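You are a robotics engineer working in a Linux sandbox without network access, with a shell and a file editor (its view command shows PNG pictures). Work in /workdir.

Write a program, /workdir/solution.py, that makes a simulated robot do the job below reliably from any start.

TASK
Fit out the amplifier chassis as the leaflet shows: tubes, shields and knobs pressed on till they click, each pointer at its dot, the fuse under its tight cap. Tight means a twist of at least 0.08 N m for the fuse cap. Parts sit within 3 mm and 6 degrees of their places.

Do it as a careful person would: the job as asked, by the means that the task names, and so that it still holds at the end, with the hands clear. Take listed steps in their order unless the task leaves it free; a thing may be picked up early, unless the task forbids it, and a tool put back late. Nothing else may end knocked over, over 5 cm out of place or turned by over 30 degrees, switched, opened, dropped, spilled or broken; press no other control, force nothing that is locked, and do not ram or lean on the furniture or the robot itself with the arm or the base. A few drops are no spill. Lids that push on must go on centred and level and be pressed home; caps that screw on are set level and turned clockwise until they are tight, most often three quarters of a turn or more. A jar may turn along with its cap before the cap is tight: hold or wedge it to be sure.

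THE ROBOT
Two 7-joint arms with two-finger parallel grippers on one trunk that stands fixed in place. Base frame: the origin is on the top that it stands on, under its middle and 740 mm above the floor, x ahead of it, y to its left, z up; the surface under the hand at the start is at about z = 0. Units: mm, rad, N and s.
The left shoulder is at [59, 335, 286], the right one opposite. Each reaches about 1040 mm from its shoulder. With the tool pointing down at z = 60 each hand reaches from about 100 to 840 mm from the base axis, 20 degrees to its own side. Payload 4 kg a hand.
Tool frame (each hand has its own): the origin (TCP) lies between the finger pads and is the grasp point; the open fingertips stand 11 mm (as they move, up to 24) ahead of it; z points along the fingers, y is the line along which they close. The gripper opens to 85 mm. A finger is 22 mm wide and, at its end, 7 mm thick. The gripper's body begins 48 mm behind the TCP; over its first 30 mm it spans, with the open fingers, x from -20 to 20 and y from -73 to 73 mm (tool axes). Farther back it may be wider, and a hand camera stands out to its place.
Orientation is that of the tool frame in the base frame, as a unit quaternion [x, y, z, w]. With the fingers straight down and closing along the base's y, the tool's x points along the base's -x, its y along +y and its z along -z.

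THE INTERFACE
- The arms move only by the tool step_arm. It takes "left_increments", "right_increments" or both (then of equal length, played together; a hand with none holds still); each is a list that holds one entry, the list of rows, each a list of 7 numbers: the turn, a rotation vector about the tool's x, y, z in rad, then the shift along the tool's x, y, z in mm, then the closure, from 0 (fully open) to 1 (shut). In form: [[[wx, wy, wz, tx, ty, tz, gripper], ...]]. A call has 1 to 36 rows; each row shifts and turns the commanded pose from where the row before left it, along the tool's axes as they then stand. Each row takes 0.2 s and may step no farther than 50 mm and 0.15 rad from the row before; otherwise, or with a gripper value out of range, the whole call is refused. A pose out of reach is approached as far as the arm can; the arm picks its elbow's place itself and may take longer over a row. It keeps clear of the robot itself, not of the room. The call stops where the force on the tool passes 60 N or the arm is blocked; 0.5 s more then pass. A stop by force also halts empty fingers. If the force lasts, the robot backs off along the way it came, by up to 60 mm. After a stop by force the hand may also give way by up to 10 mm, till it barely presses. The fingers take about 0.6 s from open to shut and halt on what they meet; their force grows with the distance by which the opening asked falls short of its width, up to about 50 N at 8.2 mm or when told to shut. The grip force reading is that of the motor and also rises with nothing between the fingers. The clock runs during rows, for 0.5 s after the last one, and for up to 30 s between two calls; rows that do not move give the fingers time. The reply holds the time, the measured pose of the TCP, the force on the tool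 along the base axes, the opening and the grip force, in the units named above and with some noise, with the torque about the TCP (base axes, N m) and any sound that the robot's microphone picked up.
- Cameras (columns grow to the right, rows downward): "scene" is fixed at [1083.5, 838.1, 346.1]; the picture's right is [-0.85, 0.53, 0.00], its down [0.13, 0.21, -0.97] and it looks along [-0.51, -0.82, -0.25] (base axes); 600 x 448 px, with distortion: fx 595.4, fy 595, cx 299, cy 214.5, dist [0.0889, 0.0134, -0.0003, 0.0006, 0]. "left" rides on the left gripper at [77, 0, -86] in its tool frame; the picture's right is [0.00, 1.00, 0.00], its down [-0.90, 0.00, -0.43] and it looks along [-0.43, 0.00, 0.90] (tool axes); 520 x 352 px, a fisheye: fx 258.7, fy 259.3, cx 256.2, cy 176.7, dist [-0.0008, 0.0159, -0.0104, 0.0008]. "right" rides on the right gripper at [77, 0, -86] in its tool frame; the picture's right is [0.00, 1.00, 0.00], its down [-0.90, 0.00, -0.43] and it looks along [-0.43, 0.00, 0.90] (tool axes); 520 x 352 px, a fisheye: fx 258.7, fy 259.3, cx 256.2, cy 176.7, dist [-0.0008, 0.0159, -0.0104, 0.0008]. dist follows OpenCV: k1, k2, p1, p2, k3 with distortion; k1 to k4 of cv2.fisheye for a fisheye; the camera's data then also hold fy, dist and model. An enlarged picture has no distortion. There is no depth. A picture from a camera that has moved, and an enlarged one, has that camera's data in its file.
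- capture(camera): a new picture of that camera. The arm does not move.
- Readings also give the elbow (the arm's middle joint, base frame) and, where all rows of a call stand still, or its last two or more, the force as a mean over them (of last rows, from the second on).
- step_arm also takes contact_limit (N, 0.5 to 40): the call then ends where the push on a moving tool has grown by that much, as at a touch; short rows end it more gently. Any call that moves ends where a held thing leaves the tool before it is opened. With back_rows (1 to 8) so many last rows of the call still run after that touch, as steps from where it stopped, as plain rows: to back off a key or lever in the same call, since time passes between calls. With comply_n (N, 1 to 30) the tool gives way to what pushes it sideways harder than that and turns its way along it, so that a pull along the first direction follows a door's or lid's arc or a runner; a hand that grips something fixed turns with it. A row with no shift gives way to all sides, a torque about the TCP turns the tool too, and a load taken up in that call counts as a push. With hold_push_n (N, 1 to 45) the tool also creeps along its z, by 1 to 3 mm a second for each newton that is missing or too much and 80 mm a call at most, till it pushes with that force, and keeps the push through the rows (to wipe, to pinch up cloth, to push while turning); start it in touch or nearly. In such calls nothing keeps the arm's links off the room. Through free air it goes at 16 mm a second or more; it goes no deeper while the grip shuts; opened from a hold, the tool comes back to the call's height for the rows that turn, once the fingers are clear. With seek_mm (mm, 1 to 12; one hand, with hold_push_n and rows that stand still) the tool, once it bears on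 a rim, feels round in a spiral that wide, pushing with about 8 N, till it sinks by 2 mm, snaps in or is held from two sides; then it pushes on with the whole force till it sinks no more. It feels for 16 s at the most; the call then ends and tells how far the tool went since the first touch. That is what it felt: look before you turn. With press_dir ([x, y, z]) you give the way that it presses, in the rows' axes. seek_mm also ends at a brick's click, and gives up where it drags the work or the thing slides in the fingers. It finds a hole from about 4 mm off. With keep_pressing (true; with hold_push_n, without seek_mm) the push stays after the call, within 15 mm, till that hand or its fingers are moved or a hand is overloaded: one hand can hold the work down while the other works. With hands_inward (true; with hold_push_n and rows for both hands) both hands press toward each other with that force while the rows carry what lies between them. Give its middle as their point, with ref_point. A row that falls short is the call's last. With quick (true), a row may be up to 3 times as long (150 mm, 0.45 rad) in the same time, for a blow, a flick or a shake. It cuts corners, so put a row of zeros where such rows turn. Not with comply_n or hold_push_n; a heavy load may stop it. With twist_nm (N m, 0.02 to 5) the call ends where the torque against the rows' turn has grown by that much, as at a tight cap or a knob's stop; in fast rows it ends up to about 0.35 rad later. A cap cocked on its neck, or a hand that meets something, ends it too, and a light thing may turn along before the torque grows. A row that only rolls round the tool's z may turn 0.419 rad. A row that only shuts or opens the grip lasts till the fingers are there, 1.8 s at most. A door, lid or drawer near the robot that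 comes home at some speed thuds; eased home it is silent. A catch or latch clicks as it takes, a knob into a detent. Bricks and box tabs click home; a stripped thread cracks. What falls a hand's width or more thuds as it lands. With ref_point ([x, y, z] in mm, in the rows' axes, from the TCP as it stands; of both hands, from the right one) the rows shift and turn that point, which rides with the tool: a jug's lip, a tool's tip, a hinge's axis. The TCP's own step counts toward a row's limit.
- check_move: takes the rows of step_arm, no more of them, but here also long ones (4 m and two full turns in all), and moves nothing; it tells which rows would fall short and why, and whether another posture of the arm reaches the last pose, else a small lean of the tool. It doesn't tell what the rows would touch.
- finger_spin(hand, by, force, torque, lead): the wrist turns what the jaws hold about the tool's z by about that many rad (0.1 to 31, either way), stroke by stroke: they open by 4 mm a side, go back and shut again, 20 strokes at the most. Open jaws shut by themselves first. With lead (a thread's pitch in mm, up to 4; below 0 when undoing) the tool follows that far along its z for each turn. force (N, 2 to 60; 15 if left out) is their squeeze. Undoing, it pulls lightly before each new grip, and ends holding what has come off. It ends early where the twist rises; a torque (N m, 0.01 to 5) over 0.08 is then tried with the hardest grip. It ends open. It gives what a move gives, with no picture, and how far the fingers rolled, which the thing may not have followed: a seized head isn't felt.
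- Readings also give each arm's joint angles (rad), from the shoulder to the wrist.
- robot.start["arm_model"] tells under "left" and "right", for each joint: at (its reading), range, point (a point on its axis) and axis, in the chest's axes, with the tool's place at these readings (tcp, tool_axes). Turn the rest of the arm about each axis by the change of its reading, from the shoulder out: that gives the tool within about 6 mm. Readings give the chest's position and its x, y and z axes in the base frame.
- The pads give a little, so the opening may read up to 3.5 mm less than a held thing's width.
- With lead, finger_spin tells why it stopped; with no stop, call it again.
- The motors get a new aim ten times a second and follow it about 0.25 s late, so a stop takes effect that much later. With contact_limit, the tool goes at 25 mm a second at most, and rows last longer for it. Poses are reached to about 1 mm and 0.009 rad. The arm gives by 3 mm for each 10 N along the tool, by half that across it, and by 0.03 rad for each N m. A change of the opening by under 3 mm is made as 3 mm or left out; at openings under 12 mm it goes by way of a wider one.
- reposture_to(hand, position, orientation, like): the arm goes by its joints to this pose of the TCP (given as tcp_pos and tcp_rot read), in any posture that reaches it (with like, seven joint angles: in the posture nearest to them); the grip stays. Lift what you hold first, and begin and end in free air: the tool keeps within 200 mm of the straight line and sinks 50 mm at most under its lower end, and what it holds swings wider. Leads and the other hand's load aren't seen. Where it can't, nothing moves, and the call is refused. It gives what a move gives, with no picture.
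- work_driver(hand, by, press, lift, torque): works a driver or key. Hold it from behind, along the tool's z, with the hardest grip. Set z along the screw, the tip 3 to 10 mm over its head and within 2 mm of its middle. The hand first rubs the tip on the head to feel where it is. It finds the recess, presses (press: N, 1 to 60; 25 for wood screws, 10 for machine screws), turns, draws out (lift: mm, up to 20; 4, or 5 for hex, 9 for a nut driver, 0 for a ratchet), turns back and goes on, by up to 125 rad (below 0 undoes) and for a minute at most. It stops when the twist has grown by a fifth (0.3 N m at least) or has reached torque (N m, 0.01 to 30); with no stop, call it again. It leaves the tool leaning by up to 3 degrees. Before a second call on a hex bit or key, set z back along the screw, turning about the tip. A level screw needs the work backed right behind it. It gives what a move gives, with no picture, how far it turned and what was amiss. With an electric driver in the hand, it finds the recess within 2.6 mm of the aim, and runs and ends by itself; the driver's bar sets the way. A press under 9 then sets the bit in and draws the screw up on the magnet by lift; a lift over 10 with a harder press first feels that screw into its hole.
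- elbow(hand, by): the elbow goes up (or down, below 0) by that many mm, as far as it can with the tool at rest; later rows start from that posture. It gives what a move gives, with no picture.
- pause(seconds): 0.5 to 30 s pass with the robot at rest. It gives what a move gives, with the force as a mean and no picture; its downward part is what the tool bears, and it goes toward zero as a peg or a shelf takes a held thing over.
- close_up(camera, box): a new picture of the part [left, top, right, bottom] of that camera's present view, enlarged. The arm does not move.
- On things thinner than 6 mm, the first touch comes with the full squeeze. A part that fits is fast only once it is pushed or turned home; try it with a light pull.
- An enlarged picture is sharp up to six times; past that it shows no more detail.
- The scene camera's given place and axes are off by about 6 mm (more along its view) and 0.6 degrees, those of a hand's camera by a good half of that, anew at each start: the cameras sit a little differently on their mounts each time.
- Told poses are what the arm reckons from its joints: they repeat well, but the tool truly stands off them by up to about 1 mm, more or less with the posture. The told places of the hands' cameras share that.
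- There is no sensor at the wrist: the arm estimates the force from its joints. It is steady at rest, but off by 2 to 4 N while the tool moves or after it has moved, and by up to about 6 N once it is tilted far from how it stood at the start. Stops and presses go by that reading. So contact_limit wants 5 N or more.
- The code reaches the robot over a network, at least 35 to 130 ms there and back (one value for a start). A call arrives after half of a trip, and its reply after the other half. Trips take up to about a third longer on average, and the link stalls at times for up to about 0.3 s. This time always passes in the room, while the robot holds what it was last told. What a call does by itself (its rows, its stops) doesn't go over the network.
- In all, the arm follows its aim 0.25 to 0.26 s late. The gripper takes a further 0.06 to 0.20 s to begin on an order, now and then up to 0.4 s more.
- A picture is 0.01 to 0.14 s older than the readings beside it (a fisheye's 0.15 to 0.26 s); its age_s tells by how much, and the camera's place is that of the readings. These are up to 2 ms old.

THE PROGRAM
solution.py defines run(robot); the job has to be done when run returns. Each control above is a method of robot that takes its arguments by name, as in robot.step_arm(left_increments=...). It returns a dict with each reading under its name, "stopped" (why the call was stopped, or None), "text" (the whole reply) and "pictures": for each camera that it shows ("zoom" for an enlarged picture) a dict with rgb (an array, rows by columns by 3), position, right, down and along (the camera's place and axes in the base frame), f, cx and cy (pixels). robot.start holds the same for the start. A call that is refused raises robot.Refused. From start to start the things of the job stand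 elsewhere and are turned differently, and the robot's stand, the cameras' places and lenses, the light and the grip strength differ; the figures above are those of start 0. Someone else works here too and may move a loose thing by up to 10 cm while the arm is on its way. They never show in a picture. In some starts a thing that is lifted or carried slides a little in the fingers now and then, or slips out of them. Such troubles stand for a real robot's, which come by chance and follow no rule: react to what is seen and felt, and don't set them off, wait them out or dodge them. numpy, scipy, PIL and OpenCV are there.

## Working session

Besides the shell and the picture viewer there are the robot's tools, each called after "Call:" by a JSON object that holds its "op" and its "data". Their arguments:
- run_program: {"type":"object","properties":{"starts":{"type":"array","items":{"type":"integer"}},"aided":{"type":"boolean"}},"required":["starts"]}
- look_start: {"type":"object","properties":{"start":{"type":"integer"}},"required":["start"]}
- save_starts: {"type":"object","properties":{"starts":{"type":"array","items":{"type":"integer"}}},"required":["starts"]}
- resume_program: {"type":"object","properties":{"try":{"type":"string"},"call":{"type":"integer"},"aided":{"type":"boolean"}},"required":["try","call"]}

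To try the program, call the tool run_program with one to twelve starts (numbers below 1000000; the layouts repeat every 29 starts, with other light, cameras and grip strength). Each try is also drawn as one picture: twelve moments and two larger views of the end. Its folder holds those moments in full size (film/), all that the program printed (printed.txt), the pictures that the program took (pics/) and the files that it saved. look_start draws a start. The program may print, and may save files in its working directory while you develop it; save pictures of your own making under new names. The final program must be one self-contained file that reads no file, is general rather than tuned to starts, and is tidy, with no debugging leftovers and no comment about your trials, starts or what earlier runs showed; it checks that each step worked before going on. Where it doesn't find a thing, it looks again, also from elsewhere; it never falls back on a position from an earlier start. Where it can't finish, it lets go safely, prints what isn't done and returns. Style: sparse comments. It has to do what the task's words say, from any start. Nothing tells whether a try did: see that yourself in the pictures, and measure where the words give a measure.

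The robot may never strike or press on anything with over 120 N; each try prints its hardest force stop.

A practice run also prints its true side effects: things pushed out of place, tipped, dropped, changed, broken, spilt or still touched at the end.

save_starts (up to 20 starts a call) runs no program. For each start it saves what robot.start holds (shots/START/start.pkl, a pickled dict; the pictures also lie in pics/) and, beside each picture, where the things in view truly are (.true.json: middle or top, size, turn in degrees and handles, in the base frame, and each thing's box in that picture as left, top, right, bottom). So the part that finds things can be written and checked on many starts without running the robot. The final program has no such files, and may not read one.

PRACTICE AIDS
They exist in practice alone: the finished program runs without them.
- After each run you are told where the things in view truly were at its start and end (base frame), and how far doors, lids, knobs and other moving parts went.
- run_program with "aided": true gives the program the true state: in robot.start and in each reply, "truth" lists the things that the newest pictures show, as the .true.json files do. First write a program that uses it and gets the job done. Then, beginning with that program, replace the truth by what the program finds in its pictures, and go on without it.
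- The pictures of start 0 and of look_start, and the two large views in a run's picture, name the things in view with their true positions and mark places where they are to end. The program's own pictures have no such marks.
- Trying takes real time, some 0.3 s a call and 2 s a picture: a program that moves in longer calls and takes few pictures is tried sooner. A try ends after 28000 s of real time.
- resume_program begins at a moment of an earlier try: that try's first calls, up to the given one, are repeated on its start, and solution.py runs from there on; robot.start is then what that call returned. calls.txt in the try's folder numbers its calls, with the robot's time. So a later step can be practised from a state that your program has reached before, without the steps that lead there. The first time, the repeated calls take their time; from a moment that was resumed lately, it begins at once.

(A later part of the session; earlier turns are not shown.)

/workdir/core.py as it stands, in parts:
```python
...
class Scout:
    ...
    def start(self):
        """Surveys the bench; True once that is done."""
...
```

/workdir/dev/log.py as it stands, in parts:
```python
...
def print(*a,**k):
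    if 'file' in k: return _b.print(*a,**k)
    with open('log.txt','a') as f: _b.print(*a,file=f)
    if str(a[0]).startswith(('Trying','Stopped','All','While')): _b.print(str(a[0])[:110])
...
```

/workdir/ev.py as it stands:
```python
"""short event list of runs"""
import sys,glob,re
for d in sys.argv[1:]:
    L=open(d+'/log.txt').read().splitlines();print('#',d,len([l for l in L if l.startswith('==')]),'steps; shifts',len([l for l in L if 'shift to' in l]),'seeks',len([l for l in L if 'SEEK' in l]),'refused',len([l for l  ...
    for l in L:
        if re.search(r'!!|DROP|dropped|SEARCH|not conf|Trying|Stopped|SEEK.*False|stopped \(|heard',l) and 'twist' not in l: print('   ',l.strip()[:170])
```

Call:
{"op": "run_program", "data": {"starts": [33,23,24,25], "aided": true}}

```text
start 33: the program ran to its end; ended at 1728 s after 924 calls; force stops 0; side effects: none; picture: runs/034_start33/film.png
truly, at the start (base frame, mm): amplifier chassis middle [700.0, 70.0, 58.0], turned 90.0 degrees; cartridge fuse middle [772.0, -206.0, 22.0], turned 90.0 degrees; rectifier tube middle [665.0, -235.0, 48.0], turned 90.0 degrees; power tube middle [669.0, -369.0, 16.0], turned -13.0 degrees; power tube middle [608.0, -169.0, 16.0], turned 18.0 degrees; preamp tube middle [730.0, -293.0, 41.0], turned 90.0 degrees; preamp tube middle [730.0, -235.0, 41.0], turned 90.0 degrees; preamp tube middle [703.0, -138.0, 11.0], turned 93.0 degrees; tube shield middle [749.0, 295.0, 15.0], turned -62.0 degrees; tube shield middle [572.0, 348.0, 32.0], turned 98.0 degrees; tube shield middle [530.0, 451.0, 32.0], turned 55.0 degrees; fuse cap middle [819.0, 324.0, 12.0], turned 71.0 degrees; red pointer knob middle [695.0, 379.0, 9.0], turned 114.0 degrees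; black pointer knob middle [830.0, 274.0, 9.0], turned 82.0 degrees; black pointer knob middle [753.0, 370.0, 9.0], turned -163.0 degrees; cream pointer knob middle [647.0, 295.0, 9.0], turned -117.0 degrees
truly, at the end (base frame, mm): amplifier chassis middle [700.0, 70.0, 58.0], turned 90.0 degrees; rectifier tube middle [644.0, 10.0, 95.0], turned 140.0 degrees; power tube middle [644.0, 70.0, 101.0], turned -81.0 degrees; power tube middle [644.0, 130.0, 101.0], turned 90.0 degrees; preamp tube middle [702.0, 40.0, 86.0], turned 60.0 degrees; preamp tube middle [702.0, 100.0, 86.0], turned 50.0 degrees; preamp tube middle [702.0, 160.0, 86.0], turned 124.0 degrees; tube shield middle [702.0, 160.0, 89.0], turned 133.0 degrees; tube shield middle [702.0, 40.0, 89.0], turned 20.0 degrees; tube shield middle [702.0, 100.0, 89.0], turned -33.0 degrees; fuse cap middle [712.0, -55.0, 81.0], turned 2.0 degrees; red pointer knob middle [758.0, -20.0, 67.0], turned 91.0 degrees; black pointer knob middle [758.0, 100.0, 67.0], turned 90.0 degrees; black pointer knob middle [758.0, 40.0, 67.0], turned 90.0 degrees; cream pointer knob middle [758.0, 160.0, 67.0], turned 89.0 degrees; pickup leaflet middle [474.0, -430.0, 133.0], turned -90.0 degrees
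Trying again: the fingers shut to 0.0 mm on the preamp tube.
Trying again: the red knob has been moved.
Trying again: a red knob is not where it was.
All parts are fitted.

start 23: the program ran to its end; ended at 1615 s after 860 calls; force stops 0; side effects: none; picture: runs/034_start23/film.png
truly, at the start (base frame, mm): amplifier chassis middle [753.0, 401.0, 58.0], turned 93.0 degrees; cartridge fuse middle [772.0, 144.0, 22.0], turned 90.0 degrees; rectifier tube middle [606.0, 90.0, 16.0], turned 93.0 degrees; power tube middle [685.0, 10.0, 16.0], turned -103.0 degrees; power tube middle [569.0, 197.0, 16.0], turned -3.0 degrees; preamp tube middle [704.0, -34.0, 11.0], turned -54.0 degrees; preamp tube middle [730.0, 115.0, 41.0], turned 90.0 degrees; preamp tube middle [730.0, 173.0, 41.0], turned 90.0 degrees; tube shield middle [623.0, 632.0, 32.0], turned 104.0 degrees; tube shield middle [599.0, 708.0, 32.0], turned 109.0 degrees; tube shield middle [686.0, 802.0, 15.0], turned 91.0 degrees; fuse cap middle [792.0, 744.0, 12.0], turned -138.0 degrees; red pointer knob middle [613.0, 761.0, 9.0], turned 154.0 degrees; black pointer knob middle [844.0, 664.0, 9.0], turned -31.0 degrees; black pointer knob middle [775.0, 688.0, 9.0], turned 122.0 degrees; cream pointer knob middle [600.0, 556.0, 9.0], turned 141.0 degrees
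truly, at the end (base frame, mm): amplifier chassis middle [753.0, 401.0, 58.0], turned 93.0 degrees; rectifier tube middle [701.0, 338.0, 95.0], turned 104.0 degrees; power tube middle [694.0, 457.0, 101.0], turned 92.0 degrees; power tube middle [697.0, 398.0, 101.0], turned 122.0 degrees; preamp tube middle [750.0, 491.0, 86.0], turned -171.0 degrees; preamp tube middle [753.0, 431.0, 86.0], turned 103.0 degrees; preamp tube middle [757.0, 371.0, 86.0], turned 143.0 degrees; tube shield middle [757.0, 371.0, 89.0], turned 78.0 degrees; tube shield middle [753.0, 431.0, 89.0], turned 93.0 degrees; tube shield middle [750.0, 491.0, 89.0], turned 136.0 degrees; fuse cap middle [772.0, 277.0, 81.0], turned -163.0 degrees; red pointer knob middle [816.0, 314.0, 67.0], turned 94.0 degrees; black pointer knob middle [809.0, 434.0, 67.0], turned 94.0 degrees; black pointer knob middle [813.0, 374.0, 67.0], turned 94.0 degrees; cream pointer knob middle [806.0, 494.0, 67.0], turned 93.0 degrees; amplifier leaflet middle [456.0, 475.0, 133.0], turned 88.0 degrees
Trying again: the power tube was hemmed in and has been pushed aside.
Trying again: the preamp tube slipped out.
Trying again: the tube shield has been moved.
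Trying again: a tube shield is not where it was.
All parts are fitted.

start 24: the program ran to its end; ended at 1588 s after 896 calls; force stops 0; side effects: none; picture: runs/034_start24/film.png
truly, at the start (base frame, mm): amplifier chassis middle [626.0, 11.0, 58.0], turned 91.0 degrees; cartridge fuse middle [774.0, -288.0, 22.0], turned 82.0 degrees; rectifier tube middle [664.0, -301.0, 48.0], turned 82.0 degrees; power tube middle [596.0, -344.0, 16.0], turned 136.0 degrees; power tube middle [672.0, -243.0, 54.0], turned 82.0 degrees; preamp tube middle [690.0, -433.0, 11.0], turned 2.0 degrees; preamp tube middle [728.0, -310.0, 41.0], turned 82.0 degrees; preamp tube middle [737.0, -253.0, 41.0], turned 82.0 degrees; tube shield middle [563.0, 258.0, 15.0], turned 114.0 degrees; tube shield middle [564.0, 337.0, 32.0], turned 105.0 degrees; tube shield middle [569.0, 400.0, 15.0], turned 160.0 degrees; fuse cap middle [718.0, 400.0, 12.0], turned -31.0 degrees; red pointer knob middle [765.0, 327.0, 9.0], turned -52.0 degrees; black pointer knob middle [800.0, 249.0, 9.0], turned -53.0 degrees; black pointer knob middle [672.0, 334.0, 9.0], turned 18.0 degrees; cream pointer knob middle [638.0, 237.0, 9.0], turned -112.0 degrees
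truly, at the end (base frame, mm): amplifier chassis middle [626.0, 11.0, 58.0], turned 91.0 degrees; cartridge fuse middle [641.0, -114.0, 71.0], turned 112.0 degrees; rectifier tube middle [572.0, -51.0, 95.0], turned 92.0 degrees; power tube middle [569.0, 69.0, 101.0], turned 102.0 degrees; power tube middle [570.0, 9.0, 101.0], turned 111.0 degrees; preamp tube middle [626.0, 101.0, 86.0], turned -101.0 degrees; preamp tube middle [629.0, -19.0, 86.0], turned 101.0 degrees; preamp tube middle [627.0, 41.0, 86.0], turned 61.0 degrees; tube shield middle [626.0, 101.0, 89.0], turned 109.0 degrees; tube shield middle [629.0, -19.0, 89.0], turned 76.0 degrees; tube shield middle [627.0, 41.0, 89.0], turned 72.0 degrees; fuse cap middle [641.0, -114.0, 81.0], turned -89.0 degrees; red pointer knob middle [686.0, -78.0, 67.0], turned 91.0 degrees; black pointer knob middle [683.0, 42.0, 67.0], turned 92.0 degrees; black pointer knob middle [685.0, -18.0, 67.0], turned 92.0 degrees; cream pointer knob middle [682.0, 102.0, 67.0], turned 91.0 degrees
Trying again: the arm was held up on its way.
Trying again: the preamp tube has been moved.
Trying again: a preamp tube is not where it was.
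All parts are fitted.

start 25: the program ran to its end; ended at 1344 s after 705 calls; force stops 0; side effects: none; picture: runs/034_start25/film.png
truly, at the start (base frame, mm): amplifier chassis middle [678.0, 0.0, 58.0], turned 88.0 degrees; rectifier tube middle [479.0, -202.0, 16.0], turned -108.0 degrees; power tube middle [542.0, -373.0, 17.0], turned 91.0 degrees; power tube middle [644.0, -234.0, 54.0], turned 90.0 degrees; preamp tube middle [655.0, -428.0, 11.0], turned -96.0 degrees; preamp tube middle [709.0, -292.0, 41.0], turned 90.0 degrees; preamp tube middle [709.0, -234.0, 41.0], turned 90.0 degrees; tube shield middle [588.0, 301.0, 15.0], turned 58.0 degrees; tube shield middle [367.0, 334.0, 15.0], turned 11.0 degrees; tube shield middle [509.0, 373.0, 15.0], turned 10.0 degrees; fuse cap middle [783.0, 302.0, 12.0], turned 178.0 degrees; red pointer knob middle [759.0, 351.0, 9.0], turned 171.0 degrees; black pointer knob middle [719.0, 275.0, 9.0], turned 135.0 degrees; black pointer knob middle [673.0, 343.0, 9.0], turned 56.0 degrees; cream pointer knob middle [670.0, 218.0, 9.0], turned 47.0 degrees; amplifier leaflet middle [396.0, 70.0, 133.0], turned 90.0 degrees
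truly, at the end (base frame, mm): amplifier chassis middle [678.0, 0.0, 58.0], turned 88.0 degrees; cartridge fuse middle [751.0, -263.0, 22.0], turned 90.0 degrees; rectifier tube middle [620.0, -58.0, 95.0], turned 118.0 degrees; power tube middle [623.0, 62.0, 101.0], turned -136.0 degrees; power tube middle [622.0, 2.0, 101.0], turned 88.0 degrees; preamp tube middle [682.0, 90.0, 86.0], turned 137.0 degrees; preamp tube middle [680.0, 30.0, 86.0], turned 55.0 degrees; preamp tube middle [679.0, -30.0, 86.0], turned 108.0 degrees; tube shield middle [679.0, -30.0, 89.0], turned 78.0 degrees; tube shield middle [367.0, 334.0, 15.0], turned 11.0 degrees; tube shield middle [680.0, 30.0, 89.0], turned 87.0 degrees; fuse cap middle [783.0, 302.0, 12.0], turned 178.0 degrees; red pointer knob middle [759.0, 351.0, 9.0], turned 171.0 degrees; black pointer knob middle [719.0, 275.0, 9.0], turned 135.0 degrees; black pointer knob middle [673.0, 343.0, 9.0], turned 56.0 degrees; cream pointer knob middle [670.0, 218.0, 9.0], turned 47.0 degrees
Trying again: reposture_to was refused: it found no way there; nothing moved.
Trying again: reposture_to was refused: it found no way there; nothing moved.
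Trying again: reposture_to was refused: it found no way there; nothing moved.
Trying again: reposture_to was refused: it found no way there; nothing moved.
Trying again: reposture_to was refused: it found no way there; nothing moved.
Trying again: reposture_to was refused: it found no way there; nothing moved.
Trying again: reposture_to was refused: it found no way there; nothing moved.
Trying again: reposture_to was refused: it found no way there; nothing moved.
Trying again: reposture_to was refused: it found no way there; nothing moved.
Trying again: reposture_to was refused: it found no way there; nothing moved.
Trying again: reposture_to was refused: it found no way there; nothing moved.
Trying again: reposture_to was refused: it found no way there; nothing moved.
Trying again: reposture_to was refused: it found no way there; nothing moved.
Trying again: reposture_to was refused: it found no way there; nothing moved.
Stopped: reposture_to was refused: it found no way there; nothing moved. Not done: tube shield, fuse, fuse cap
```

```bash
cd /workdir; python3 ev.py runs/034*; grep -n REFUSED runs/034_start25/log.txt | cut -c1-250 | head -20; grep -n -B8 -A3 "held up" runs/034_start24/log.txt | cut -c1-250
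```

```text
# runs/034_start23 15 steps; shifts 7 seeks 7 refused 4 strokes 1094 ['== cream knob call 821 cpu 90']
    [held] rectifier tube [ 0.4 -2.7 -3. ] tilt 2 / 0.2 yaw 0 !!
    Trying again: the power tube was hemmed in and has been pushed aside.
    [held] power tube [ 0.5 -2.2 -0.1] tilt 4 / 0.1 yaw 0 !!
    Trying again: the preamp tube slipped out.
    DROP 314 preamp tube from [703. -36.  11.] at [703. -36.  61.] seats False
    dropped now [([708.0, -39.0, 11.0], 90), ([753.0, 431.0, 86.0], 0), ([757.0, 371.0, 86.0], 0)] seen [([708.0, -41.0, 11.0], 90, 0.74)]
    [pick] tube shield [-31.  -72.5   0. ] tilt 90 / 90.0 yaw 0 !!
    Trying again: the tube shield has been moved.
    not confirmed tube shield [687. 800.  15.] 0.82 view 83 []
    Trying again: a tube shield is not where it was.
# runs/034_start24 15 steps; shifts 7 seeks 7 refused 0 strokes 1110 ['== cream knob call 863 cpu 91']
    call 174 ['stopped (right hand): the held thing left the tool; the commanded pose']
    Trying again: the arm was held up on its way.
    DROP 174 power tube from [ 594. -347.   16.] at [ 595. -281.  134.] seats False
    dropped now [([590.0, -269.0, 16.0], 92), ([570.0, 9.0, 101.0], 0)] seen [([590.0, -268.0, 16.0], 90, 0.51)]
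    [pick] preamp tube [-42.5  22.1   0. ] tilt 90 / 90.0 yaw 0 !!
    Trying again: the preamp tube has been moved.
    not confirmed preamp tube [ 690. -433.   11.] 0.67 view 66 []
    Trying again: a preamp tube is not where it was.
# runs/034_start25 9 steps; shifts 17 seeks 1 refused 45 strokes 0 ['== tube shield call 422 cpu 55']
    [held] power tube [ 0.3 -1.7  0.8] tilt 89 / 92.2 yaw 0 !!
    Trying again: reposture_to was refused: it found no way there; nothing moved.
    Trying again: reposture_to was refused: it found no way there; nothing moved.
    Trying again: reposture_to was refused: it found no way there; nothing moved.
    Trying again: reposture_to was refused: it found no way there; nothing moved.
    Trying again: reposture_to was refused: it found no way there; nothing moved.
    Trying again: reposture_to was refused: it found no way there; nothing moved.
    Trying again: reposture_to was refused: it found no way there; nothing moved.
    Trying again: reposture_to was refused: it found no way there; nothing moved.
    Trying again: reposture_to was refused: it found no way there; nothing moved.
    Trying again: reposture_to was refused: it found no way there; nothing moved.
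    Trying again: reposture_to was refused: it found no way there; nothing moved.
    Trying again: reposture_to was refused: it found no way there; nothing moved.
    Trying again: reposture_to was refused: it found no way there; nothing moved.
    Trying again: reposture_to was refused: it found no way there; nothing moved.
    Stopped: reposture_to was refused: it found no way there; nothing moved. Not done: tube shield, fuse, fuse cap, red knob, black knob, black knob, cream knob.
# runs/034_start33 15 steps; shifts 5 seeks 10 refused 0 strokes 1128 ['== cream knob call 870 cpu 77']
    [held] power tube [ 0.9  3.  -1.2] tilt 92 / 92.0 yaw 0 !!
    [pick] preamp tube [ -1.5 -11.9   0. ] tilt 90 / 90.0 yaw 0 !!
    Trying again: the fingers shut to 0.0 mm on the preamp tube.
    SEEK 516 5 False
    SEEK 587 5 False
    [pick] red knob [-48.   86.3  -0.5] tilt 0 / 0.0 yaw 6 !!
    Trying again: the red knob has been moved.
    not confirmed red knob [695. 380.  10.] 0.89 view 96 [('black knob', array([752., 370.,  10.]), np.float64(0.7))]
    Trying again: a red knob is not where it was.
22:  REFUSED 221 [625.  73. 301.] [ 0.1   0.79  0.    0.93 -0.7   1.53 -1.39] [0.714, 1.091, -0.007, 1.223, -1.478, 0.52, 1.936] reposture_to was refused: it found no way there; nothing moved
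44:  REFUSED 345 [808.  -7. 263.] [ 0.42  0.76  0.    1.37  0.6  -0.02 -1.71] [0.648, 0.805, 0.028, 1.258, 1.787, -0.668, -1.424] reposture_to was refused: it found no way there; nothing moved
50:  REFUSED 374 [574. -18. 459.] [ 0.23  0.69  0.01  0.66 -0.8   1.71 -1.74] [-0.283, 1.25, -0.044, 0.723, -0.469, 1.775, 2.45] reposture_to was refused: it found no way there; nothing moved
60:  REFUSED 434 [298. 341. 348.] [ 1.54  0.87  0.01  0.68  0.77  1.44 -1.4 ] [0.459, 0.389, 0.0, 1.14, 0.386, 1.454, -0.656] reposture_to was refused: it found no way there; nothing moved
61:  REFUSED 435 [298. 341. 348.] [ 1.54  0.87  0.01  0.68  0.77  1.44 -1.4 ] [1.005, 0.627, 0.021, 0.908, 0.565, 1.447, -1.026] reposture_to was refused: it found no way there; nothing moved
62:  REFUSED 436 [298. 341. 348.] [ 1.54  0.87  0.01  0.68  0.77  1.44 -1.4 ] [1.278, 0.745, 0.037, 0.794, 0.651, 1.44, -1.21] reposture_to was refused: it found no way there; nothing moved
65:  REFUSED 451 [298. 341. 348.] [ 1.53  0.85  0.01  0.7   0.77  1.42 -1.4 ] [0.469, 0.384, 0.002, 1.145, 0.394, 1.452, -0.658] reposture_to was refused: it found no way there; nothing moved
66:  REFUSED 452 [298. 341. 348.] [ 1.53  0.85  0.01  0.7   0.77  1.42 -1.4 ] [1.009, 0.618, 0.016, 0.925, 0.576, 1.436, -1.025] reposture_to was refused: it found no way there; nothing moved
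67:  REFUSED 453 [298. 341. 348.] [ 1.53  0.85  0.01  0.7   0.77  1.42 -1.4 ] [1.278, 0.738, 0.028, 0.805, 0.656, 1.435, -1.204] reposture_to was refused: it found no way there; nothing moved
70:  REFUSED 468 [298. 341. 348.] [ 1.54  0.87  0.01  0.68  0.77  1.44 -1.4 ] [0.483, 0.389, 0.028, 1.136, 0.384, 1.452, -0.654] reposture_to was refused: it found no way there; nothing moved
71:  REFUSED 469 [298. 341. 348.] [ 1.54  0.87  0.01  0.68  0.77  1.44 -1.4 ] [1.004, 0.632, 0.003, 0.899, 0.581, 1.457, -1.031] reposture_to was refused: it found no way there; nothing moved
72:  REFUSED 470 [298. 341. 348.] [ 1.54  0.87  0.01  0.68  0.77  1.44 -1.4 ] [1.278, 0.747, 0.019, 0.791, 0.667, 1.445, -1.213] reposture_to was refused: it found no way there; nothing moved
75:  REFUSED 485 [298. 341. 348.] [ 1.54  0.86  0.01  0.7   0.77  1.43 -1.4 ] [0.476, 0.389, 0.012, 1.14, 0.391, 1.454, -0.656] reposture_to was refused: it found no way there; nothing moved
76:  REFUSED 486 [298. 341. 348.] [ 1.54  0.86  0.01  0.7   0.77  1.43 -1.4 ] [1.018, 0.621, 0.028, 0.92, 0.572, 1.438, -1.025] reposture_to was refused: it found no way there; nothing moved
77:  REFUSED 487 [298. 341. 348.] [ 1.54  0.86  0.01  0.7   0.77  1.43 -1.4 ] [1.285, 0.738, 0.04, 0.808, 0.653, 1.429, -1.208] reposture_to was refused: it found no way there; nothing moved
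80:  REFUSED 502 [298. 341. 348.] [ 1.53  0.84  0.01  0.72  0.77  1.41 -1.4 ] [0.461, 0.382, 0.002, 1.15, 0.384, 1.445, -0.649] reposture_to was refused: it found no way there; nothing moved
81:  REFUSED 503 [298. 341. 348.] [ 1.53  0.84  0.01  0.72  0.77  1.41 -1.4 ] [1.005, 0.609, 0.016, 0.942, 0.574, 1.419, -1.023] reposture_to was refused: it found no way there; nothing moved
82:  REFUSED 504 [298. 341. 348.] [ 1.53  0.84  0.01  0.72  0.77  1.41 -1.4 ] [1.278, 0.726, 0.028, 0.836, 0.66, 1.408, -1.208] reposture_to was refused: it found no way there; nothing moved
85:  REFUSED 519 [298. 341. 348.] [ 1.54  0.86  0.01  0.7   0.77  1.43 -1.4 ] [0.454, 0.384, -0.005, 1.147, 0.384, 1.447, -0.651] reposture_to was refused: it found no way there; nothing moved
86:  REFUSED 520 [298. 341. 348.] [ 1.54  0.86  0.01  0.7   0.77  1.43 -1.4 ] [1.005, 0.616, 0.016, 0.93, 0.574, 1.431, -1.026] reposture_to was refused: it found no way there; nothing moved
7-  128 power tube right seat [ 673. -243.   54.] 0 cost 8 score 0.58
8-   [pick] power tube [-1.1  0.4  0. ] tilt 0 / 0.0 yaw 0 
9-   [held] power tube [-0.6 -0.7 -0.2] tilt 0 / 0.1 yaw 0 
10-   release off [0.6 1.1 0.3]
11-== power tube call 157 cpu 28
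12-  164 power tube right shift to [ 538. -230.] [ 594. -347.   16.] 90 cost 28 score 0.61
13-   [pick] power tube [ 1.5  2.6 -0.5] tilt 92 / 92.0 yaw 0 
14-  call 174 ['stopped (right hand): the held thing left the tool; the commanded pose']
15:Trying again: the arm was held up on its way.
16-   DROP 174 power tube from [ 594. -347.   16.] at [ 595. -281.  134.] seats False
17-   dropped now [([590.0, -269.0, 16.0], 92), ([570.0, 9.0, 101.0], 0)] seen [([590.0, -268.0, 16.0], 90, 0.51)]
18-  193 power tube right shift to [ 538. -206.] [ 590. -268.   16.] 90 cost 21 score 0.53
```

```bash
cd /workdir; sed -n 52,66p runs/034_start25/log.txt | cut -c1-200; grep -v " s step_arm$\| s reposture_to$\| s close_up$\| s capture$" runs/033_start33/calls.txt | head; ls runs/033_start33/pics | head -100 | tr '\n' ' '; grep -h REFUSED runs/0{28,29,30,31,34}*/log.txt | cut -c1-150 | awk '!s[$3$4$5]++' | wc -l
```

```text
   release off [ 1.1 -0.6 -1.6]
== tube shield call 391 cpu 53
  398 tube shield left seat [508. 372.  15.] 90 cost 16 score 0.85
   [pick] tube shield [0.5 0.6 0. ] tilt 90 / 90.0 yaw 0 
   [held] tube shield [-0.2  0.5  1.3] tilt 1 / 0.1 yaw 0 
   release off [ 0.5 -1.4 -2. ]
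== tube shield call 422 cpu 55
  430 tube shield right shift to [410. 380.] [366. 334.  15.] 90 cost 27 score 0.86
  REFUSED 434 [298. 341. 348.] [ 1.54  0.87  0.01  0.68  0.77  1.44 -1.4 ] [0.459, 0.389, 0.0, 1.14, 0.386, 1.454, -0.656] reposture_to was refused: it found no way there; nothing moved
  REFUSED 435 [298. 341. 348.] [ 1.54  0.87  0.01  0.68  0.77  1.44 -1.4 ] [1.005, 0.627, 0.021, 0.908, 0.565, 1.447, -1.026] reposture_to was refused: it found no way there; nothing moved
  REFUSED 436 [298. 341. 348.] [ 1.54  0.87  0.01  0.68  0.77  1.44 -1.4 ] [1.278, 0.745, 0.037, 0.794, 0.651, 1.44, -1.21] reposture_to was refused: it found no way there; nothing moved
Trying again: reposture_to was refused: it found no way there; nothing moved.
  447 tube shield right shift to [410. 380.] [366. 333.  15.] 90 cost 27 score 0.86
  REFUSED 451 [298. 341. 348.] [ 1.53  0.85  0.01  0.7   0.77  1.42 -1.4 ] [0.469, 0.384, 0.002, 1.145, 0.394, 1.452, -0.658] reposture_to was refused: it found no way there; nothing moved
  REFUSED 452 [298. 341. 348.] [ 1.53  0.85  0.01  0.7   0.77  1.42 -1.4 ] [1.009, 0.618, 0.016, 0.925, 0.576, 1.436, -1.025] reposture_to was refused: it found no way there; nothing moved
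000_left.json 000_left.png 000_right.json 000_right.png 000_scene.json 000_scene.png 009_left.json 009_left.png 013_zoom.json 013_zoom.png 016_left.json 016_left.png 020_left.json 020_left.png 021_zoom.json 021_zoom.png 025_left.json 025_left.png 026_zoom.json 026_zoom.png 029_left.json 029_left.png 030_zoom.json 030_zoom.png 034_left.json 034_left.png 040_right.json 040_right.png 043_right.json 043_right.png 044_zoom.json 044_zoom.png 048_right.json 048_right.png 049_zoom.json 049_zoom.png 052_right.json 052_right.png 053_zoom.json 053_zoom.png 057_right.json 057_right.png 058_zoom.json 058_zoom.png 061_right.json 061_right.png 065_zoom.json 065_zoom.png 069_zoom.json 069_zoom.png 073_zoom.json 073_zoom.png 077_zoom.json 077_zoom.png 080_zoom.json 080_zoom.png 084_zoom.json 084_zoom.png 092_zoom.json 092_zoom.png 095_zoom.json 095_zoom.png 099_zoom.json 099_zoom.png 1001_zoom.json 1001_zoom.png 102_zoom.json 102_zoom.png 106_zoom.json 106_zoom.png 109_zoom.json 109_zoom.png 115_zoom.json 115_zoom.png 120_zoom.json 120_zoom.png 126_zoom.json 126_zoom.png 139_zoom.json 139_zoom.png 153_zoom.json 153_zoom.png 156_zoom.json 156_zoom.png 161_zoom.json 161_zoom.png 185_zoom.json 185_zoom.png 189_zoom.json 189_zoom.png 204_zoom.json 204_zoom.png 208_zoom.json 208_zoom.png 222_zoom.json 222_zoom.png 226_zoom.json 226_zoom.png 235_zoom.json 235_zoom.png 64
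```

```bash
cd /workdir; for d in runs/0{28,29,30,31,32,34}*; do grep REFUSED $d/log.txt | sed 's/reposture_to was refused: //; s/; nothing moved//' | cut -c10-190 | awk -v d=${d#runs/} '!s[$2$3$4]++{print d,$0}'; done | head -120
```

```text
028_start0  165 [586.  29. 289.] [0.94 0.94 0.01 0.71 0.76 1.68 1.34] [0.4, 1.075, 0.068, 1.173, 0.651, 1.396, -2.354] it found no way there
028_start0  230 [595.  90. 301.] [ 0.04  0.71  0.    1.15 -0.79  1.47 -1.27] [0.726, 1.171, 0.007, 0.939, -1.014, 0.599, 1.445] it found no way there
028_start0  428 [656.  62. 227.] [ 0.09  1.05  0.01  0.68 -0.76  1.64 -1.27] [-0.524, 0.918, 0.01, 1.539, -0.949, 1.054, 2.334] it found no way there
028_start1  318 [642. 419. 173.] [0.1  1.05 0.01 0.73 0.49 1.72 0.95] [-0.888, 0.45, 0.065, 1.316, 0.81, 1.861, -2.042] it found no way there
028_start2  145 [619.  43. 289.] [ 0.16  0.86  0.01  0.83 -0.69  1.59 -1.37] [0.595, 1.054, -0.045, 1.325, -1.452, 0.613, 2.075] it found no way there
028_start2  208 [603. 103. 360.] [ 0.05  0.57  0.    1.13 -0.7   1.42 -1.54] [0.586, 1.033, -0.04, 1.382, -1.527, 0.597, 2.14] it found no way there
028_start2  338 [866. 111. 182.] [ 0.37  0.97  0.01  0.98  0.57  0.56 -1.09] [0.632, 0.855, -0.007, 1.377, 1.583, -0.628, -1.148] it found no way there
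028_start2  338 [ 823. -102.  239.] [ 0.51  0.91  0.    1.18  1.08 -0.04 -1.12] [0.632, 0.855, -0.007, 1.377, 1.583, -0.628, -1.148] it found no way there
028_start4  344 [531. 367. 364.] [ 0.83  0.77  0.01  0.99 -0.83  0.6  -0.66] [1.264, 0.949, 0.017, 1.436, -1.178, -0.56, 0.792] it found no way there
028_start5  161 [586.  29. 200.] [0.94 1.   0.   0.88 0.75 1.52 1.19] [0.251, 1.239, 0.068, 0.77, 0.803, 1.271, -1.894] it found no way there
028_start5  243 [800. 521. 432.] [-0.22  0.46  0.    1.45  0.71  0.12 -1.39] [-0.522, 0.204, 0.047, 1.7, 2.051, -1.11, -1.456] it found no way there
028_start5  482 [657.  63. 227.] [ 0.09  1.05  0.01  0.68 -0.76  1.64 -1.27] [-0.515, 0.754, -0.024, 2.033, -1.283, 0.806, 2.642] it found no way there
029_start10  226 [ 288. -365.  305.] [ 1.15  0.57  0.    1.41 -0.59  0.44  0.83] [1.597, 0.667, -0.012, 1.871, -1.597, -1.009, 0.686] it found no way there
029_start10  345 [634. 100. 166.] [ 0.39  1.09  0.01  0.68 -0.63  1.37 -1.52] [-0.956, 1.155, -0.031, 0.621, -0.85, 1.77, 1.969] it found no way there
029_start11  317 [633. 128. 369.] [0.87 0.61 0.   1.1  0.63 0.88 2.18] [0.328, 1.07, 0.051, 1.189, 0.7, 1.358, -2.318] it found no way there
029_start12  134 [643. -47. 240.] [0.76 0.9  0.01 0.89 0.69 1.46 1.36] [0.251, 1.267, 0.075, 0.782, 0.888, 1.281, -1.951] it found no way there
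029_start12  204 [578. -20. 419.] [0.88 0.68 0.01 0.75 0.7  1.7  1.64] [0.721, 1.023, 0.044, 1.405, 0.742, 1.344, -2.505] it found no way there
029_start12  268 [548.  80. 624.] [ 0.06  0.34  0.01  0.74 -0.79  1.64 -1.68] [0.471, 1.016, -0.051, 1.33, -1.105, 0.826, 2.032] it found no way there
029_start12  400 [215. 431.  85.] [ 1.56  1.03 -0.01  1.47 -1.12 -0.57  0.59] [1.335, 1.044, 0.03, 1.546, -0.817, -0.592, 0.431] it found no way there
029_start12  491 [518. 386. 324.] [ 0.92  0.77  0.    1.15 -0.88  0.31 -0.7 ] [1.426, 0.817, -0.012, 1.461, -1.424, -0.555, 1.058] it found no way there
029_start12  491 [417. 437. 281.] [ 1.18  0.79  0.    1.3  -1.16 -0.12  0.18] [1.426, 0.817, -0.012, 1.461, -1.424, -0.555, 1.058] it found no way there
029_start3  376 [551. 539. 532.] [ 0.09  0.41  0.    1.03  0.95  1.68 -1.67] [-0.668, 1.271, 0.061, 0.545, 0.433, 1.689, 0.937] it found no way there
029_start4  188 [561. 330. 533.] [ 0.84  0.55  0.    1.17 -1.31  0.23  0.06] [1.204, 0.173, -0.112, 1.316, -2.014, -0.609, 1.813] it found no way there
029_start6  320 [366. 655. 110.] [-1.22  0.57  0.    2.1  -1.15  0.68  2.36] [-1.248, 0.134, -0.024, 1.41, -0.611, 1.463, 1.374] it found no way there
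029_start6  364 [739. 719. 102.] [-0.37  0.99 -0.    1.2   0.89  0.51  0.19] [-0.925, 0.974, -0.007, 1.621, 1.264, -0.661, -0.648] it found no way there
029_start7  136 [558.  62. 629.] [ 0.14  0.4   0.01  0.6  -0.7   1.68 -1.8 ] [-0.295, 1.082, -0.054, 1.251, -0.756, 1.377, 2.398] it found no way there
029_start7  327 [691. 144. 297.] [ 0.01  0.87  0.01  0.73 -0.62  1.56 -1.54] [0.492, 1.098, -0.042, 1.314, -1.573, 0.698, 2.218] it found no way there
029_start8  110 [592. 369. 149.] [-0.36  1.    0.    0.98 -0.51  1.65 -0.76] [-1.035, 0.489, -0.052, 0.578, -0.894, 1.798, 1.543] it found no way there
030_start14  239 [ 649. -169.  570.] [ 0.55  0.42  0.    1.25 -1.22  0.41  0.12] [0.972, 0.024, -0.073, 1.552, -1.909, -0.654, 1.611] it found no way there
030_start14  239 [ 585. -154.  665.] [ 0.8   0.22  0.    1.4  -1.56 -0.12  0.86] [0.972, 0.024, -0.073, 1.552, -1.909, -0.654, 1.611] it found no way there
030_start14  368 [675. -76. 491.] [ 0.57  0.35  0.    1.53 -1.31  0.03 -0.1 ] [1.011, -0.033, -0.054, 1.593, -2.007, -0.614, 1.723] it found no way there
030_start14  370 [694. 170. 150.] [ 0.08  0.73  0.    1.46 -0.62  0.67 -1.9 ] [0.569, 0.347, -0.002, 1.532, -1.449, 0.028, 0.045] it found no way there
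030_start14  489 [653. 142. 389.] [-0.07  0.88  0.01  0.59 -0.88  1.83 -1.49] [-0.337, 1.197, -0.038, 0.782, -0.56, 1.553, 2.211] it found no way there
030_start14  551 [697. 170. 239.] [-0.02  0.66  0.    1.38 -0.81  0.9  -1.61] [-0.733, 0.831, -0.01, 1.95, -1.422, 0.862, 2.667] it found no way there
030_start16  209 [655.  95. 181.] [ 0.06  0.91  0.    1.08 -0.74  1.29 -1.25] [0.328, 0.038, 0.058, 1.363, -0.916, 1.1, 1.426] it found no way there
030_start16  345 [612.  20. 447.] [ 0.17  0.83  0.01  0.57 -0.98  1.73 -1.67] [0.693, 1.072, -0.002, 1.011, -0.695, 0.78, 1.339] it found no way there
030_start17  145 [ 521. -341.  503.] [ 0.81  0.56 -0.    1.23 -1.48  0.42  0.31] [1.332, 0.112, -0.129, 1.656, -2.285, -0.77, 1.792] it found no way there
030_start18  703 [709. 266.  88.] [-0.05  0.78  0.    1.84  1.02 -0.37 -0.66] [0.141, 0.949, 0.009, 0.925, -0.012, 1.058, 0.01] it found no way there
030_start20  292 [ 497. -306.  432.] [ 0.76  0.55  0.    1.31 -1.26  0.59 -0.27] [1.379, 0.532, -0.005, 1.869, -1.784, -0.74, 1.033] it found no way there
030_start20  348 [671. 136. 170.] [ 0.37  1.17  0.01  0.59 -0.81  1.31 -1.56] [-0.016, 1.14, -0.028, 0.976, -0.935, 0.86, 1.679] it found no way there
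030_start20  405 [673.  54. 197.] [ 0.1   1.13  0.01  0.61 -0.76  1.63 -1.28] [-0.539, 0.841, -0.028, 1.765, -1.335, 0.728, 2.356] it found no way there
030_start20  438 [671. 120. 389.] [-0.1   0.97  0.01  0.61 -1.12  1.81 -1.44] [-0.499, 0.515, -0.075, 2.227, -1.19, 0.326, 2.042] it found no way there
031_start21  229 [825.  57. 220.] [ 0.41  0.83  0.    1.19  0.48  0.36 -1.27] [0.625, 0.867, -0.017, 1.391, 1.496, -0.637, -1.054] it found no way there
031_start21  362 [792.   5. 225.] [ 0.42  0.77  0.    1.42  0.52 -0.01 -1.63] [0.634, 0.84, 0.003, 1.403, 1.569, -0.646, -1.127] it found no way there
031_start21  391 [678.  -8. 279.] [ 0.18  0.97  0.01  0.68 -0.8   1.49 -1.54] [-0.45, 1.091, -0.054, 1.089, -0.515, 1.534, 2.454] it found no way there
031_start21  495 [684. 104. 275.] [ 0.17  0.63  0.    1.22 -0.47  0.99 -2.09] [-0.756, 0.976, -0.01, 1.791, -0.979, 1.222, 2.777] it found no way there
031_start22  165 [635.  75. 239.] [0.9  0.93 0.01 0.84 0.71 1.32 1.56] [0.398, 0.944, 0.037, 1.375, 0.922, 1.239, -2.276] it found no way there
031_start22  427 [700. 172. 240.] [ 0.04  0.61  0.    1.41 -0.65  0.79 -1.92] [-0.723, 0.895, -0.017, 1.888, -1.468, 0.932, 2.7] it found no way there
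031_start22  600 [696. 170. 275.] [-0.02  0.62  0.    1.33 -0.76  0.96  1.45] [-0.777, 0.794, 0.019, 2.087, -1.464, 0.883, -0.342] it found no way there
031_start23  110 [700. 347. 239.] [-0.3   0.97  0.01  0.7  -0.59  1.63 -1.31] [0.187, 1.138, -0.042, 1.208, -1.119, 1.143, 2.241] it found no way there
031_start26  390 [510. 572. 530.] [-0.14  0.45  0.01  0.73  0.63  1.87  1.57] [-0.099, 0.885, 0.037, 1.932, 1.491, 0.918, -2.742] it found no way there
031_start27  333 [646. 415. 215.] [0.17 1.07 0.01 0.67 0.66 1.82 1.04] [-0.48, 0.997, 0.045, 1.335, 1.058, 0.817, -1.976] it found no way there
031_start27  449 [839. 432. 552.] [-0.21  0.44  0.    1.21 -0.78  0.31  1.42] [-0.412, -0.065, -0.047, 1.562, -2.136, -0.941, 1.663] it found no way there
032_start24  530 [654. 394.  82.] [-0.32  0.93  0.    1.21 -0.47  1.11 -1.19] [-0.36, 1.059, -0.026, 1.499, -1.534, 0.925, 2.449] it found no way there
034_start23  109 [599. 288. 419.] [-0.25  0.59  0.01  0.86 -0.61  1.78 -1.48] [0.178, 1.141, -0.061, 1.201, -1.117, 1.119, 2.222] it found no way there
034_start23  223 [692. 467. 251.] [-0.48  1.    0.01  0.6  -0.6   1.69 -1.34] [0.129, 0.895, -0.038, 1.018, -0.986, 1.403, 1.871] it found no way there
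034_start23  366 [749. 501. 290.] [-0.45  0.92  0.01  0.6  -0.51  1.47 -1.86] [-1.442, 1.077, -0.026, 1.445, -1.065, 1.257, 2.499] it found no way there
034_start23  508 [744. 500. 235.] [-0.5   1.    0.01  0.64 -0.62  1.46 -1.59] [-1.347, 1.082, -0.033, 1.312, -1.037, 1.185, 2.323] it found no way there
034_start25  221 [625.  73. 301.] [ 0.1   0.79  0.    0.93 -0.7   1.53 -1.39] [0.714, 1.091, -0.007, 1.223, -1.478, 0.52, 1.936] it found no way there
034_start25  345 [808.  -7. 263.] [ 0.42  0.76  0.    1.37  0.6  -0.02 -1.71] [0.648, 0.805, 0.028, 1.258, 1.787, -0.668, -1.424] it found no way there
034_start25  374 [574. -18. 459.] [ 0.23  0.69  0.01  0.66 -0.8   1.71 -1.74] [-0.283, 1.25, -0.044, 0.723, -0.469, 1.775, 2.45] it found no way there
034_start25  434 [298. 341. 348.] [ 1.54  0.87  0.01  0.68  0.77  1.44 -1.4 ] [0.459, 0.389, 0.0, 1.14, 0.386, 1.454, -0.656] it found no way there
034_start25  553 [293. 333. 348.] [ 1.54  0.83  0.01  0.74  0.77  1.43 -1.43] [0.483, 0.375, 0.023, 1.166, 0.386, 1.449, -0.67] it found no way there
034_start25  570 [299. 341. 348.] [ 1.53  0.85  0.01  0.7   0.77  1.42 -1.4 ] [0.487, 0.38, 0.033, 1.148, 0.382, 1.445, -0.648] it found no way there
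034_start25  655 [297. 341. 348.] [ 1.54  0.86  0.01  0.68  0.77  1.44 -1.4 ] [0.463, 0.393, -0.002, 1.131, 0.389, 1.461, -0.66] it found no way there
```

```bash
cd /workdir; python3 - <<'E'
A=[l.split() for l in open('runs/033_start33/calls.txt')];B=[l.split() for l in open('runs/034_start33/calls.txt')]
f=lambda L,a,b:' '.join(f"{l[0]}{l[3][0].upper() if l[3][0]=='r' else l[3][0]}{float(l[1])-float(p[1]):.0f}" for p,l in zip(L[a-1:b],L[a:b]))
i=next(i for i in range(900) if A[i][3]!=B[i][3]);print(i)
print(f(A,100,400));print();print(f(B,100,330))
E
grep -v "\[pick\|\[held\|release" runs/034_start33/log.txt | head -24 | cut -c1-120
```

```text
110
101s4 102R7 103R1 104s1 105c0 106s3 107s1 108s1 109s1 110s1 111s1 112s1 113s3 114R3 115R2 116s1 117c0 118s2 119s1 120s2 121s1 122s1 123s1 124s1 125s1 126s3 127R3 128s1 129c0 130R4 131s1 132c0 133s6 134R4 135s1 136c0 137s3 138s1 139s1 140s3 141R4 142R2 143R1 144s1 145s1 146s2 147s1 148s1 149s3 150R2 151R3 152R3 153R3 154s1 155R4 156s1 157c0 158R4 159R3 160s1 161c0 162R5 163s1 164s1 165R4 166R4 167R4 168R4 169s1 170R4 171s1 172c0 173R4 174R3 175s1 176c0 177R5 178s1 179s1 180R4 181R3 182R2 183R4 184R4 185s1 186R4 187s1 188c0 189R4 190R3 191s1 192c0 193R5 194s1 195s1 196R4 197R4 198R2 199s1 200c0 201s2 202s1 203s2 204s3 205R2 206R2 207R6 208s1 209c0 210s2 211s1 212s2 213s1 214s1 215s1 216s1 217s2 218s1 219s1 220s4 221R6 222R1 223s1 224c0 225R4 226R3 227s1 228c0 229s7 230R8 231R1 232s1 233c0 234s3 235s1 236s1 237s3 238R3 239R4 240R1 241R2 242s1 243s1 244s2 245s1 246s1 247s3 248R4 249R3 250R3 251s1 252R3 253s1 254c0 255R9 256s1 257c0 258s4 259R2 260s1 261c0 262s3 263s1 264s1 265s1 266s3 267R13 268R2 269s1 270c0 271s2 272s1 273s2 274s1 275s1 276s1 277s2 278s1 279s1 280s4 281R5 282s1 283R3 284s1 285c0 286R6 287R2 288s1 289c0 290s2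 291R9 292R2 293s1 294c0 295s2 296s1 297s1 298s3 299R5 300R2 301s1 302c0 303s2 304s1 305s2 306s3 307s1 308s1 309s3 310R3 311s1 312c0 313R6 314s1 315c0 316s1 317R4 318R1 319s1 320c0 321s2 322s1 323s1 324s1 325s3 326R5 327R1 328s1 329c0 330s2 331s1 332s2 333s9 334s1 335s1 336s1 337s1 338s1 339s1 340s2 341s1 342s1 343s3 344R3 345R1 346s1 347c0 348R7 349s1 350c0 351s3 352R3 353s1 354c0 355s2 356s1 357s1 358s2 359s3 360R4 361R3 362R2 363R1 364s1 365s1 366s2 367s1 368s1 369s3 370R2 371R3 372R3 373R2 374s1 375R3 376R1 377s1 378c0 379R2 380R8 381R3 382s1 383c0 384s3 385R3 386R14 387R3 388s1 389c0 390s2 391s1 392s1 393s1 394s3 395R10 396R1 397s1 398c0 399R1 400R7

101s4 102R7 103R1 104s1 105c0 106s2 107s1 108s1 109s1 110s3 111R3 112R2 113s1 114c0 115s2 116s1 117s2 118s5 119s1 120s1 121s3 122R3 123s1 124c0 125R4 126s1 127c0 128s5 129R4 130s1 131c0 132s3 133s1 134s1 135s3 136R4 137R2 138R1 139s1 140s1 141s2 142s1 143s1 144s3 145R2 146R2 147R3 148R3 149s1 150R4 151s1 152c0 153R4 154R3 155s1 156c0 157R4 158s1 159s1 160R4 161R4 162R2 163s1 164c0 165s2 166s1 167s1 168s3 169R3 170R6 171s1 172c0 173s2 174s1 175s1 176s1 177s2 178s1 179s1 180s1 181s2 182s1 183s1 184s4 185R6 186R1 187s1 188c0 189R4 190R3 191s1 192c0 193s5 194R1 195R8 196R1 197s1 198c0 199s2 200s1 201s2 202s3 203R2 204R4 205R1 206R2 207s1 208s1 209s2 210s1 211s1 212s3 213R4 214R3 215R3 216s1 217R3 218s1 219c0 220R9 221s1 222c0 223s3 224R2 225s1 226c0 227s3 228s1 229s1 230s3 231R14 232R2 233s1 234c0 235s2 236s1 237s1 238s1 239s1 240s1 241s2 242s1 243s1 244s1 245s2 246s1 247s1 248s4 249R5 250s1 251R3 252s1 253c0 254R6 255R2 256s1 257c0 258s1 259R9 260R2 261s1 262c0 263s2 264s1 265s1 266s3 267R5 268R2 269s1 270c0 271s2 272s1 273s2 274s8 275s1 276s1 277s1 278s1 279s1 280s2 281s1 282s1 283s3 284R3 285s1 286c0 287R7 288s1 289c0 290s1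 291R10 292R1 293s1 294c0 295s2 296s1 297s1 298s3 299R5 300R1 301s1 302c0 303s2 304s1 305s2 306s8 307s1 308s1 309s1 310s1 311s1 312s1 313s2 314s1 315s1 316s3 317R3 318R1 319s1 320c0 321R7 322s1 323c0 324s3 325R3 326s1 327c0 328s3 329s1 330s2
== rectifier tube call 91 cpu 25
  100 rectifier tube right seat [ 663. -236.   48.] 0 cost 8 score 0.56
  call 118 ['the right tool went since the first touch: [-1.4, -1.9, -10.4]']
   SEEK 118 5 True
== power tube call 121 cpu 28
  127 power tube right shift to [484. 295.] [ 668. -370.   16.] 90 cost 23 score 0.52
  156 power tube right seat [441. 296.  16.] 90 cost 11 score 0.63
== power tube call 184 cpu 35
  192 power tube right shift to [384. 276.] [ 607. -172.   16.] 90 cost 34 score 0.47
  222 power tube left seat [393. 320.  16.] 90 cost 11 score 0.55
== preamp tube call 248 cpu 43
  257 preamp tube right seat [ 728. -294.   40.] 0 cost 9 score 0.65
  call 274 ['the right tool went since the first touch: [-1.7, -1.7, 0.3]']
   SEEK 274 5 True
== preamp tube call 283 cpu 44
  289 preamp tube right seat [ 729. -236.   40.] 0 cost 10 score 0.63
  call 306 ['the right tool went since the first touch: [-1.5, -1.8, 0.4]']
   SEEK 306 5 True
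== preamp tube call 316 cpu 45
  323 preamp tube right shift to [387. 268.] [ 701. -137.   11.] 90 cost 50 score 0.7
  353 preamp tube left seat [394. 308.  11.] 90 cost 19 score 0.55
Trying again: the fingers shut to 0.0 mm on the preamp tube.
  374 preamp tube left seat [390. 281.  11.] 90 cost 19 score 0.53
== tube shield call 398 cpu 52
```

```bash
cd /workdir; cat > solution.py <<'E'
def run(robot):
    print(robot.start['text'][:1500])
    r=robot.capture(camera='scene')
    r=robot.capture(camera='right')
    r=robot.capture(camera='left')
E
sed -n 176,186p runs/033_start33/calls.txt
```

```text
176 315.5 s close_up
177 320.7 s reposture_to
178 321.5 s step_arm
179 322.3 s step_arm
180 325.9 s reposture_to
181 329.3 s reposture_to
182 331.0 s reposture_to
183 335.0 s reposture_to
184 338.6 s reposture_to
185 339.9 s step_arm
186 343.4 s reposture_to
```

Call:
{"op": "resume_program", "data": {"try": "033_start33", "call": 182, "aided": true}}

```text
start 33: the program ran to its end; ended at 332 s after 3 calls; force stops 0; side effects: none; picture: runs/035_start33/film.png
truly, at the start (base frame, mm): amplifier chassis middle [700.0, 70.0, 58.0], turned 90.0 degrees; cartridge fuse middle [772.0, -206.0, 22.0], turned 90.0 degrees; rectifier tube middle [665.0, -235.0, 48.0], turned 90.0 degrees; power tube middle [669.0, -369.0, 16.0], turned -13.0 degrees; power tube middle [608.0, -169.0, 16.0], turned 18.0 degrees; preamp tube middle [730.0, -293.0, 41.0], turned 90.0 degrees; preamp tube middle [730.0, -235.0, 41.0], turned 90.0 degrees; preamp tube middle [703.0, -138.0, 11.0], turned 93.0 degrees; tube shield middle [749.0, 295.0, 15.0], turned -62.0 degrees; tube shield middle [572.0, 348.0, 32.0], turned 98.0 degrees; tube shield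 middle [530.0, 451.0, 32.0], turned 55.0 degrees; fuse cap middle [819.0, 324.0, 12.0], turned 71.0 degrees; red pointer knob middle [695.0, 379.0, 9.0], turned 114.0 degrees; black pointer knob middle [830.0, 274.0, 9.0], turned 82.0 degrees; black pointer knob middle [753.0, 370.0, 9.0], turned -163.0 degrees; cream pointer knob middle [647.0, 295.0, 9.0], turned -117.0 degrees
truly, at the end (base frame, mm): amplifier chassis middle [700.0, 70.0, 58.0], turned 90.0 degrees; cartridge fuse middle [772.0, -206.0, 22.0], turned 90.0 degrees; rectifier tube middle [644.0, 10.0, 95.0], turned 140.0 degrees; power tube middle [439.0, 296.0, 16.0], turned 104.0 degrees; power tube middle [608.0, -169.0, 16.0], turned 18.0 degrees; preamp tube middle [730.0, -293.0, 41.0], turned 90.0 degrees; preamp tube middle [730.0, -235.0, 41.0], turned 90.0 degrees; preamp tube middle [703.0, -138.0, 11.0], turned 93.0 degrees; tube shield middle [749.0, 295.0, 15.0], turned -62.0 degrees; tube shield middle [572.0, 348.0, 32.0], turned 98.0 degrees; tube shield middle [530.0, 451.0, 32.0], turned 55.0 degrees; fuse cap middle [819.0, 324.0, 12.0], turned 71.0 degrees; red pointer knob middle [695.0, 379.0, 9.0], turned 114.0 degrees; black pointer knob middle [830.0, 274.0, 9.0], turned 82.0 degrees; black pointer knob middle [753.0, 370.0, 9.0], turned -163.0 degrees; cream pointer knob middle [647.0, 295.0, 9.0], turned -117.0 degrees
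time: 331.6
left_tcp_pos: [330.0, 520.1, 420.1]
left_tcp_rot: [0.962, 0.258, 0.085, -0.021]
left_contact_force: [0.6, -0.4, -1.8]
left_moment: [0.21, 0.21, 0.1]
left_finger_gap: 85.1
left_grasp_force: 0.0
left_joint angles: [-0.522, -0.091, 0.103, 1.599, -0.012, 1.461, 0.101]
left_elbow: [25.1, 316.0, 704.9]
right_tcp_pos: [427.4, 294.4, 74.2]
right_tcp_rot: [0.858, 0.011, 0.514, -0.007]
right_contact_force: [3.7, 0.0, 1.6]
right_moment: [0.13, 0.39, -0.09]
right_finger_gap: 41.2
right_grasp_force: 0.0
right_joint angles: [1.431, 1.21, 0.031, 1.107, 1.276, 1.103, -2.206]
right_elbow: [120.1, 58.9, 434.2]
chest position: [-0.0, -0.1, 285.8]
chest axes: [[1.0, 0.0, 0.0], [0.0, 1.0, 0.0], [0.0, 0.0, 1.0]]
```

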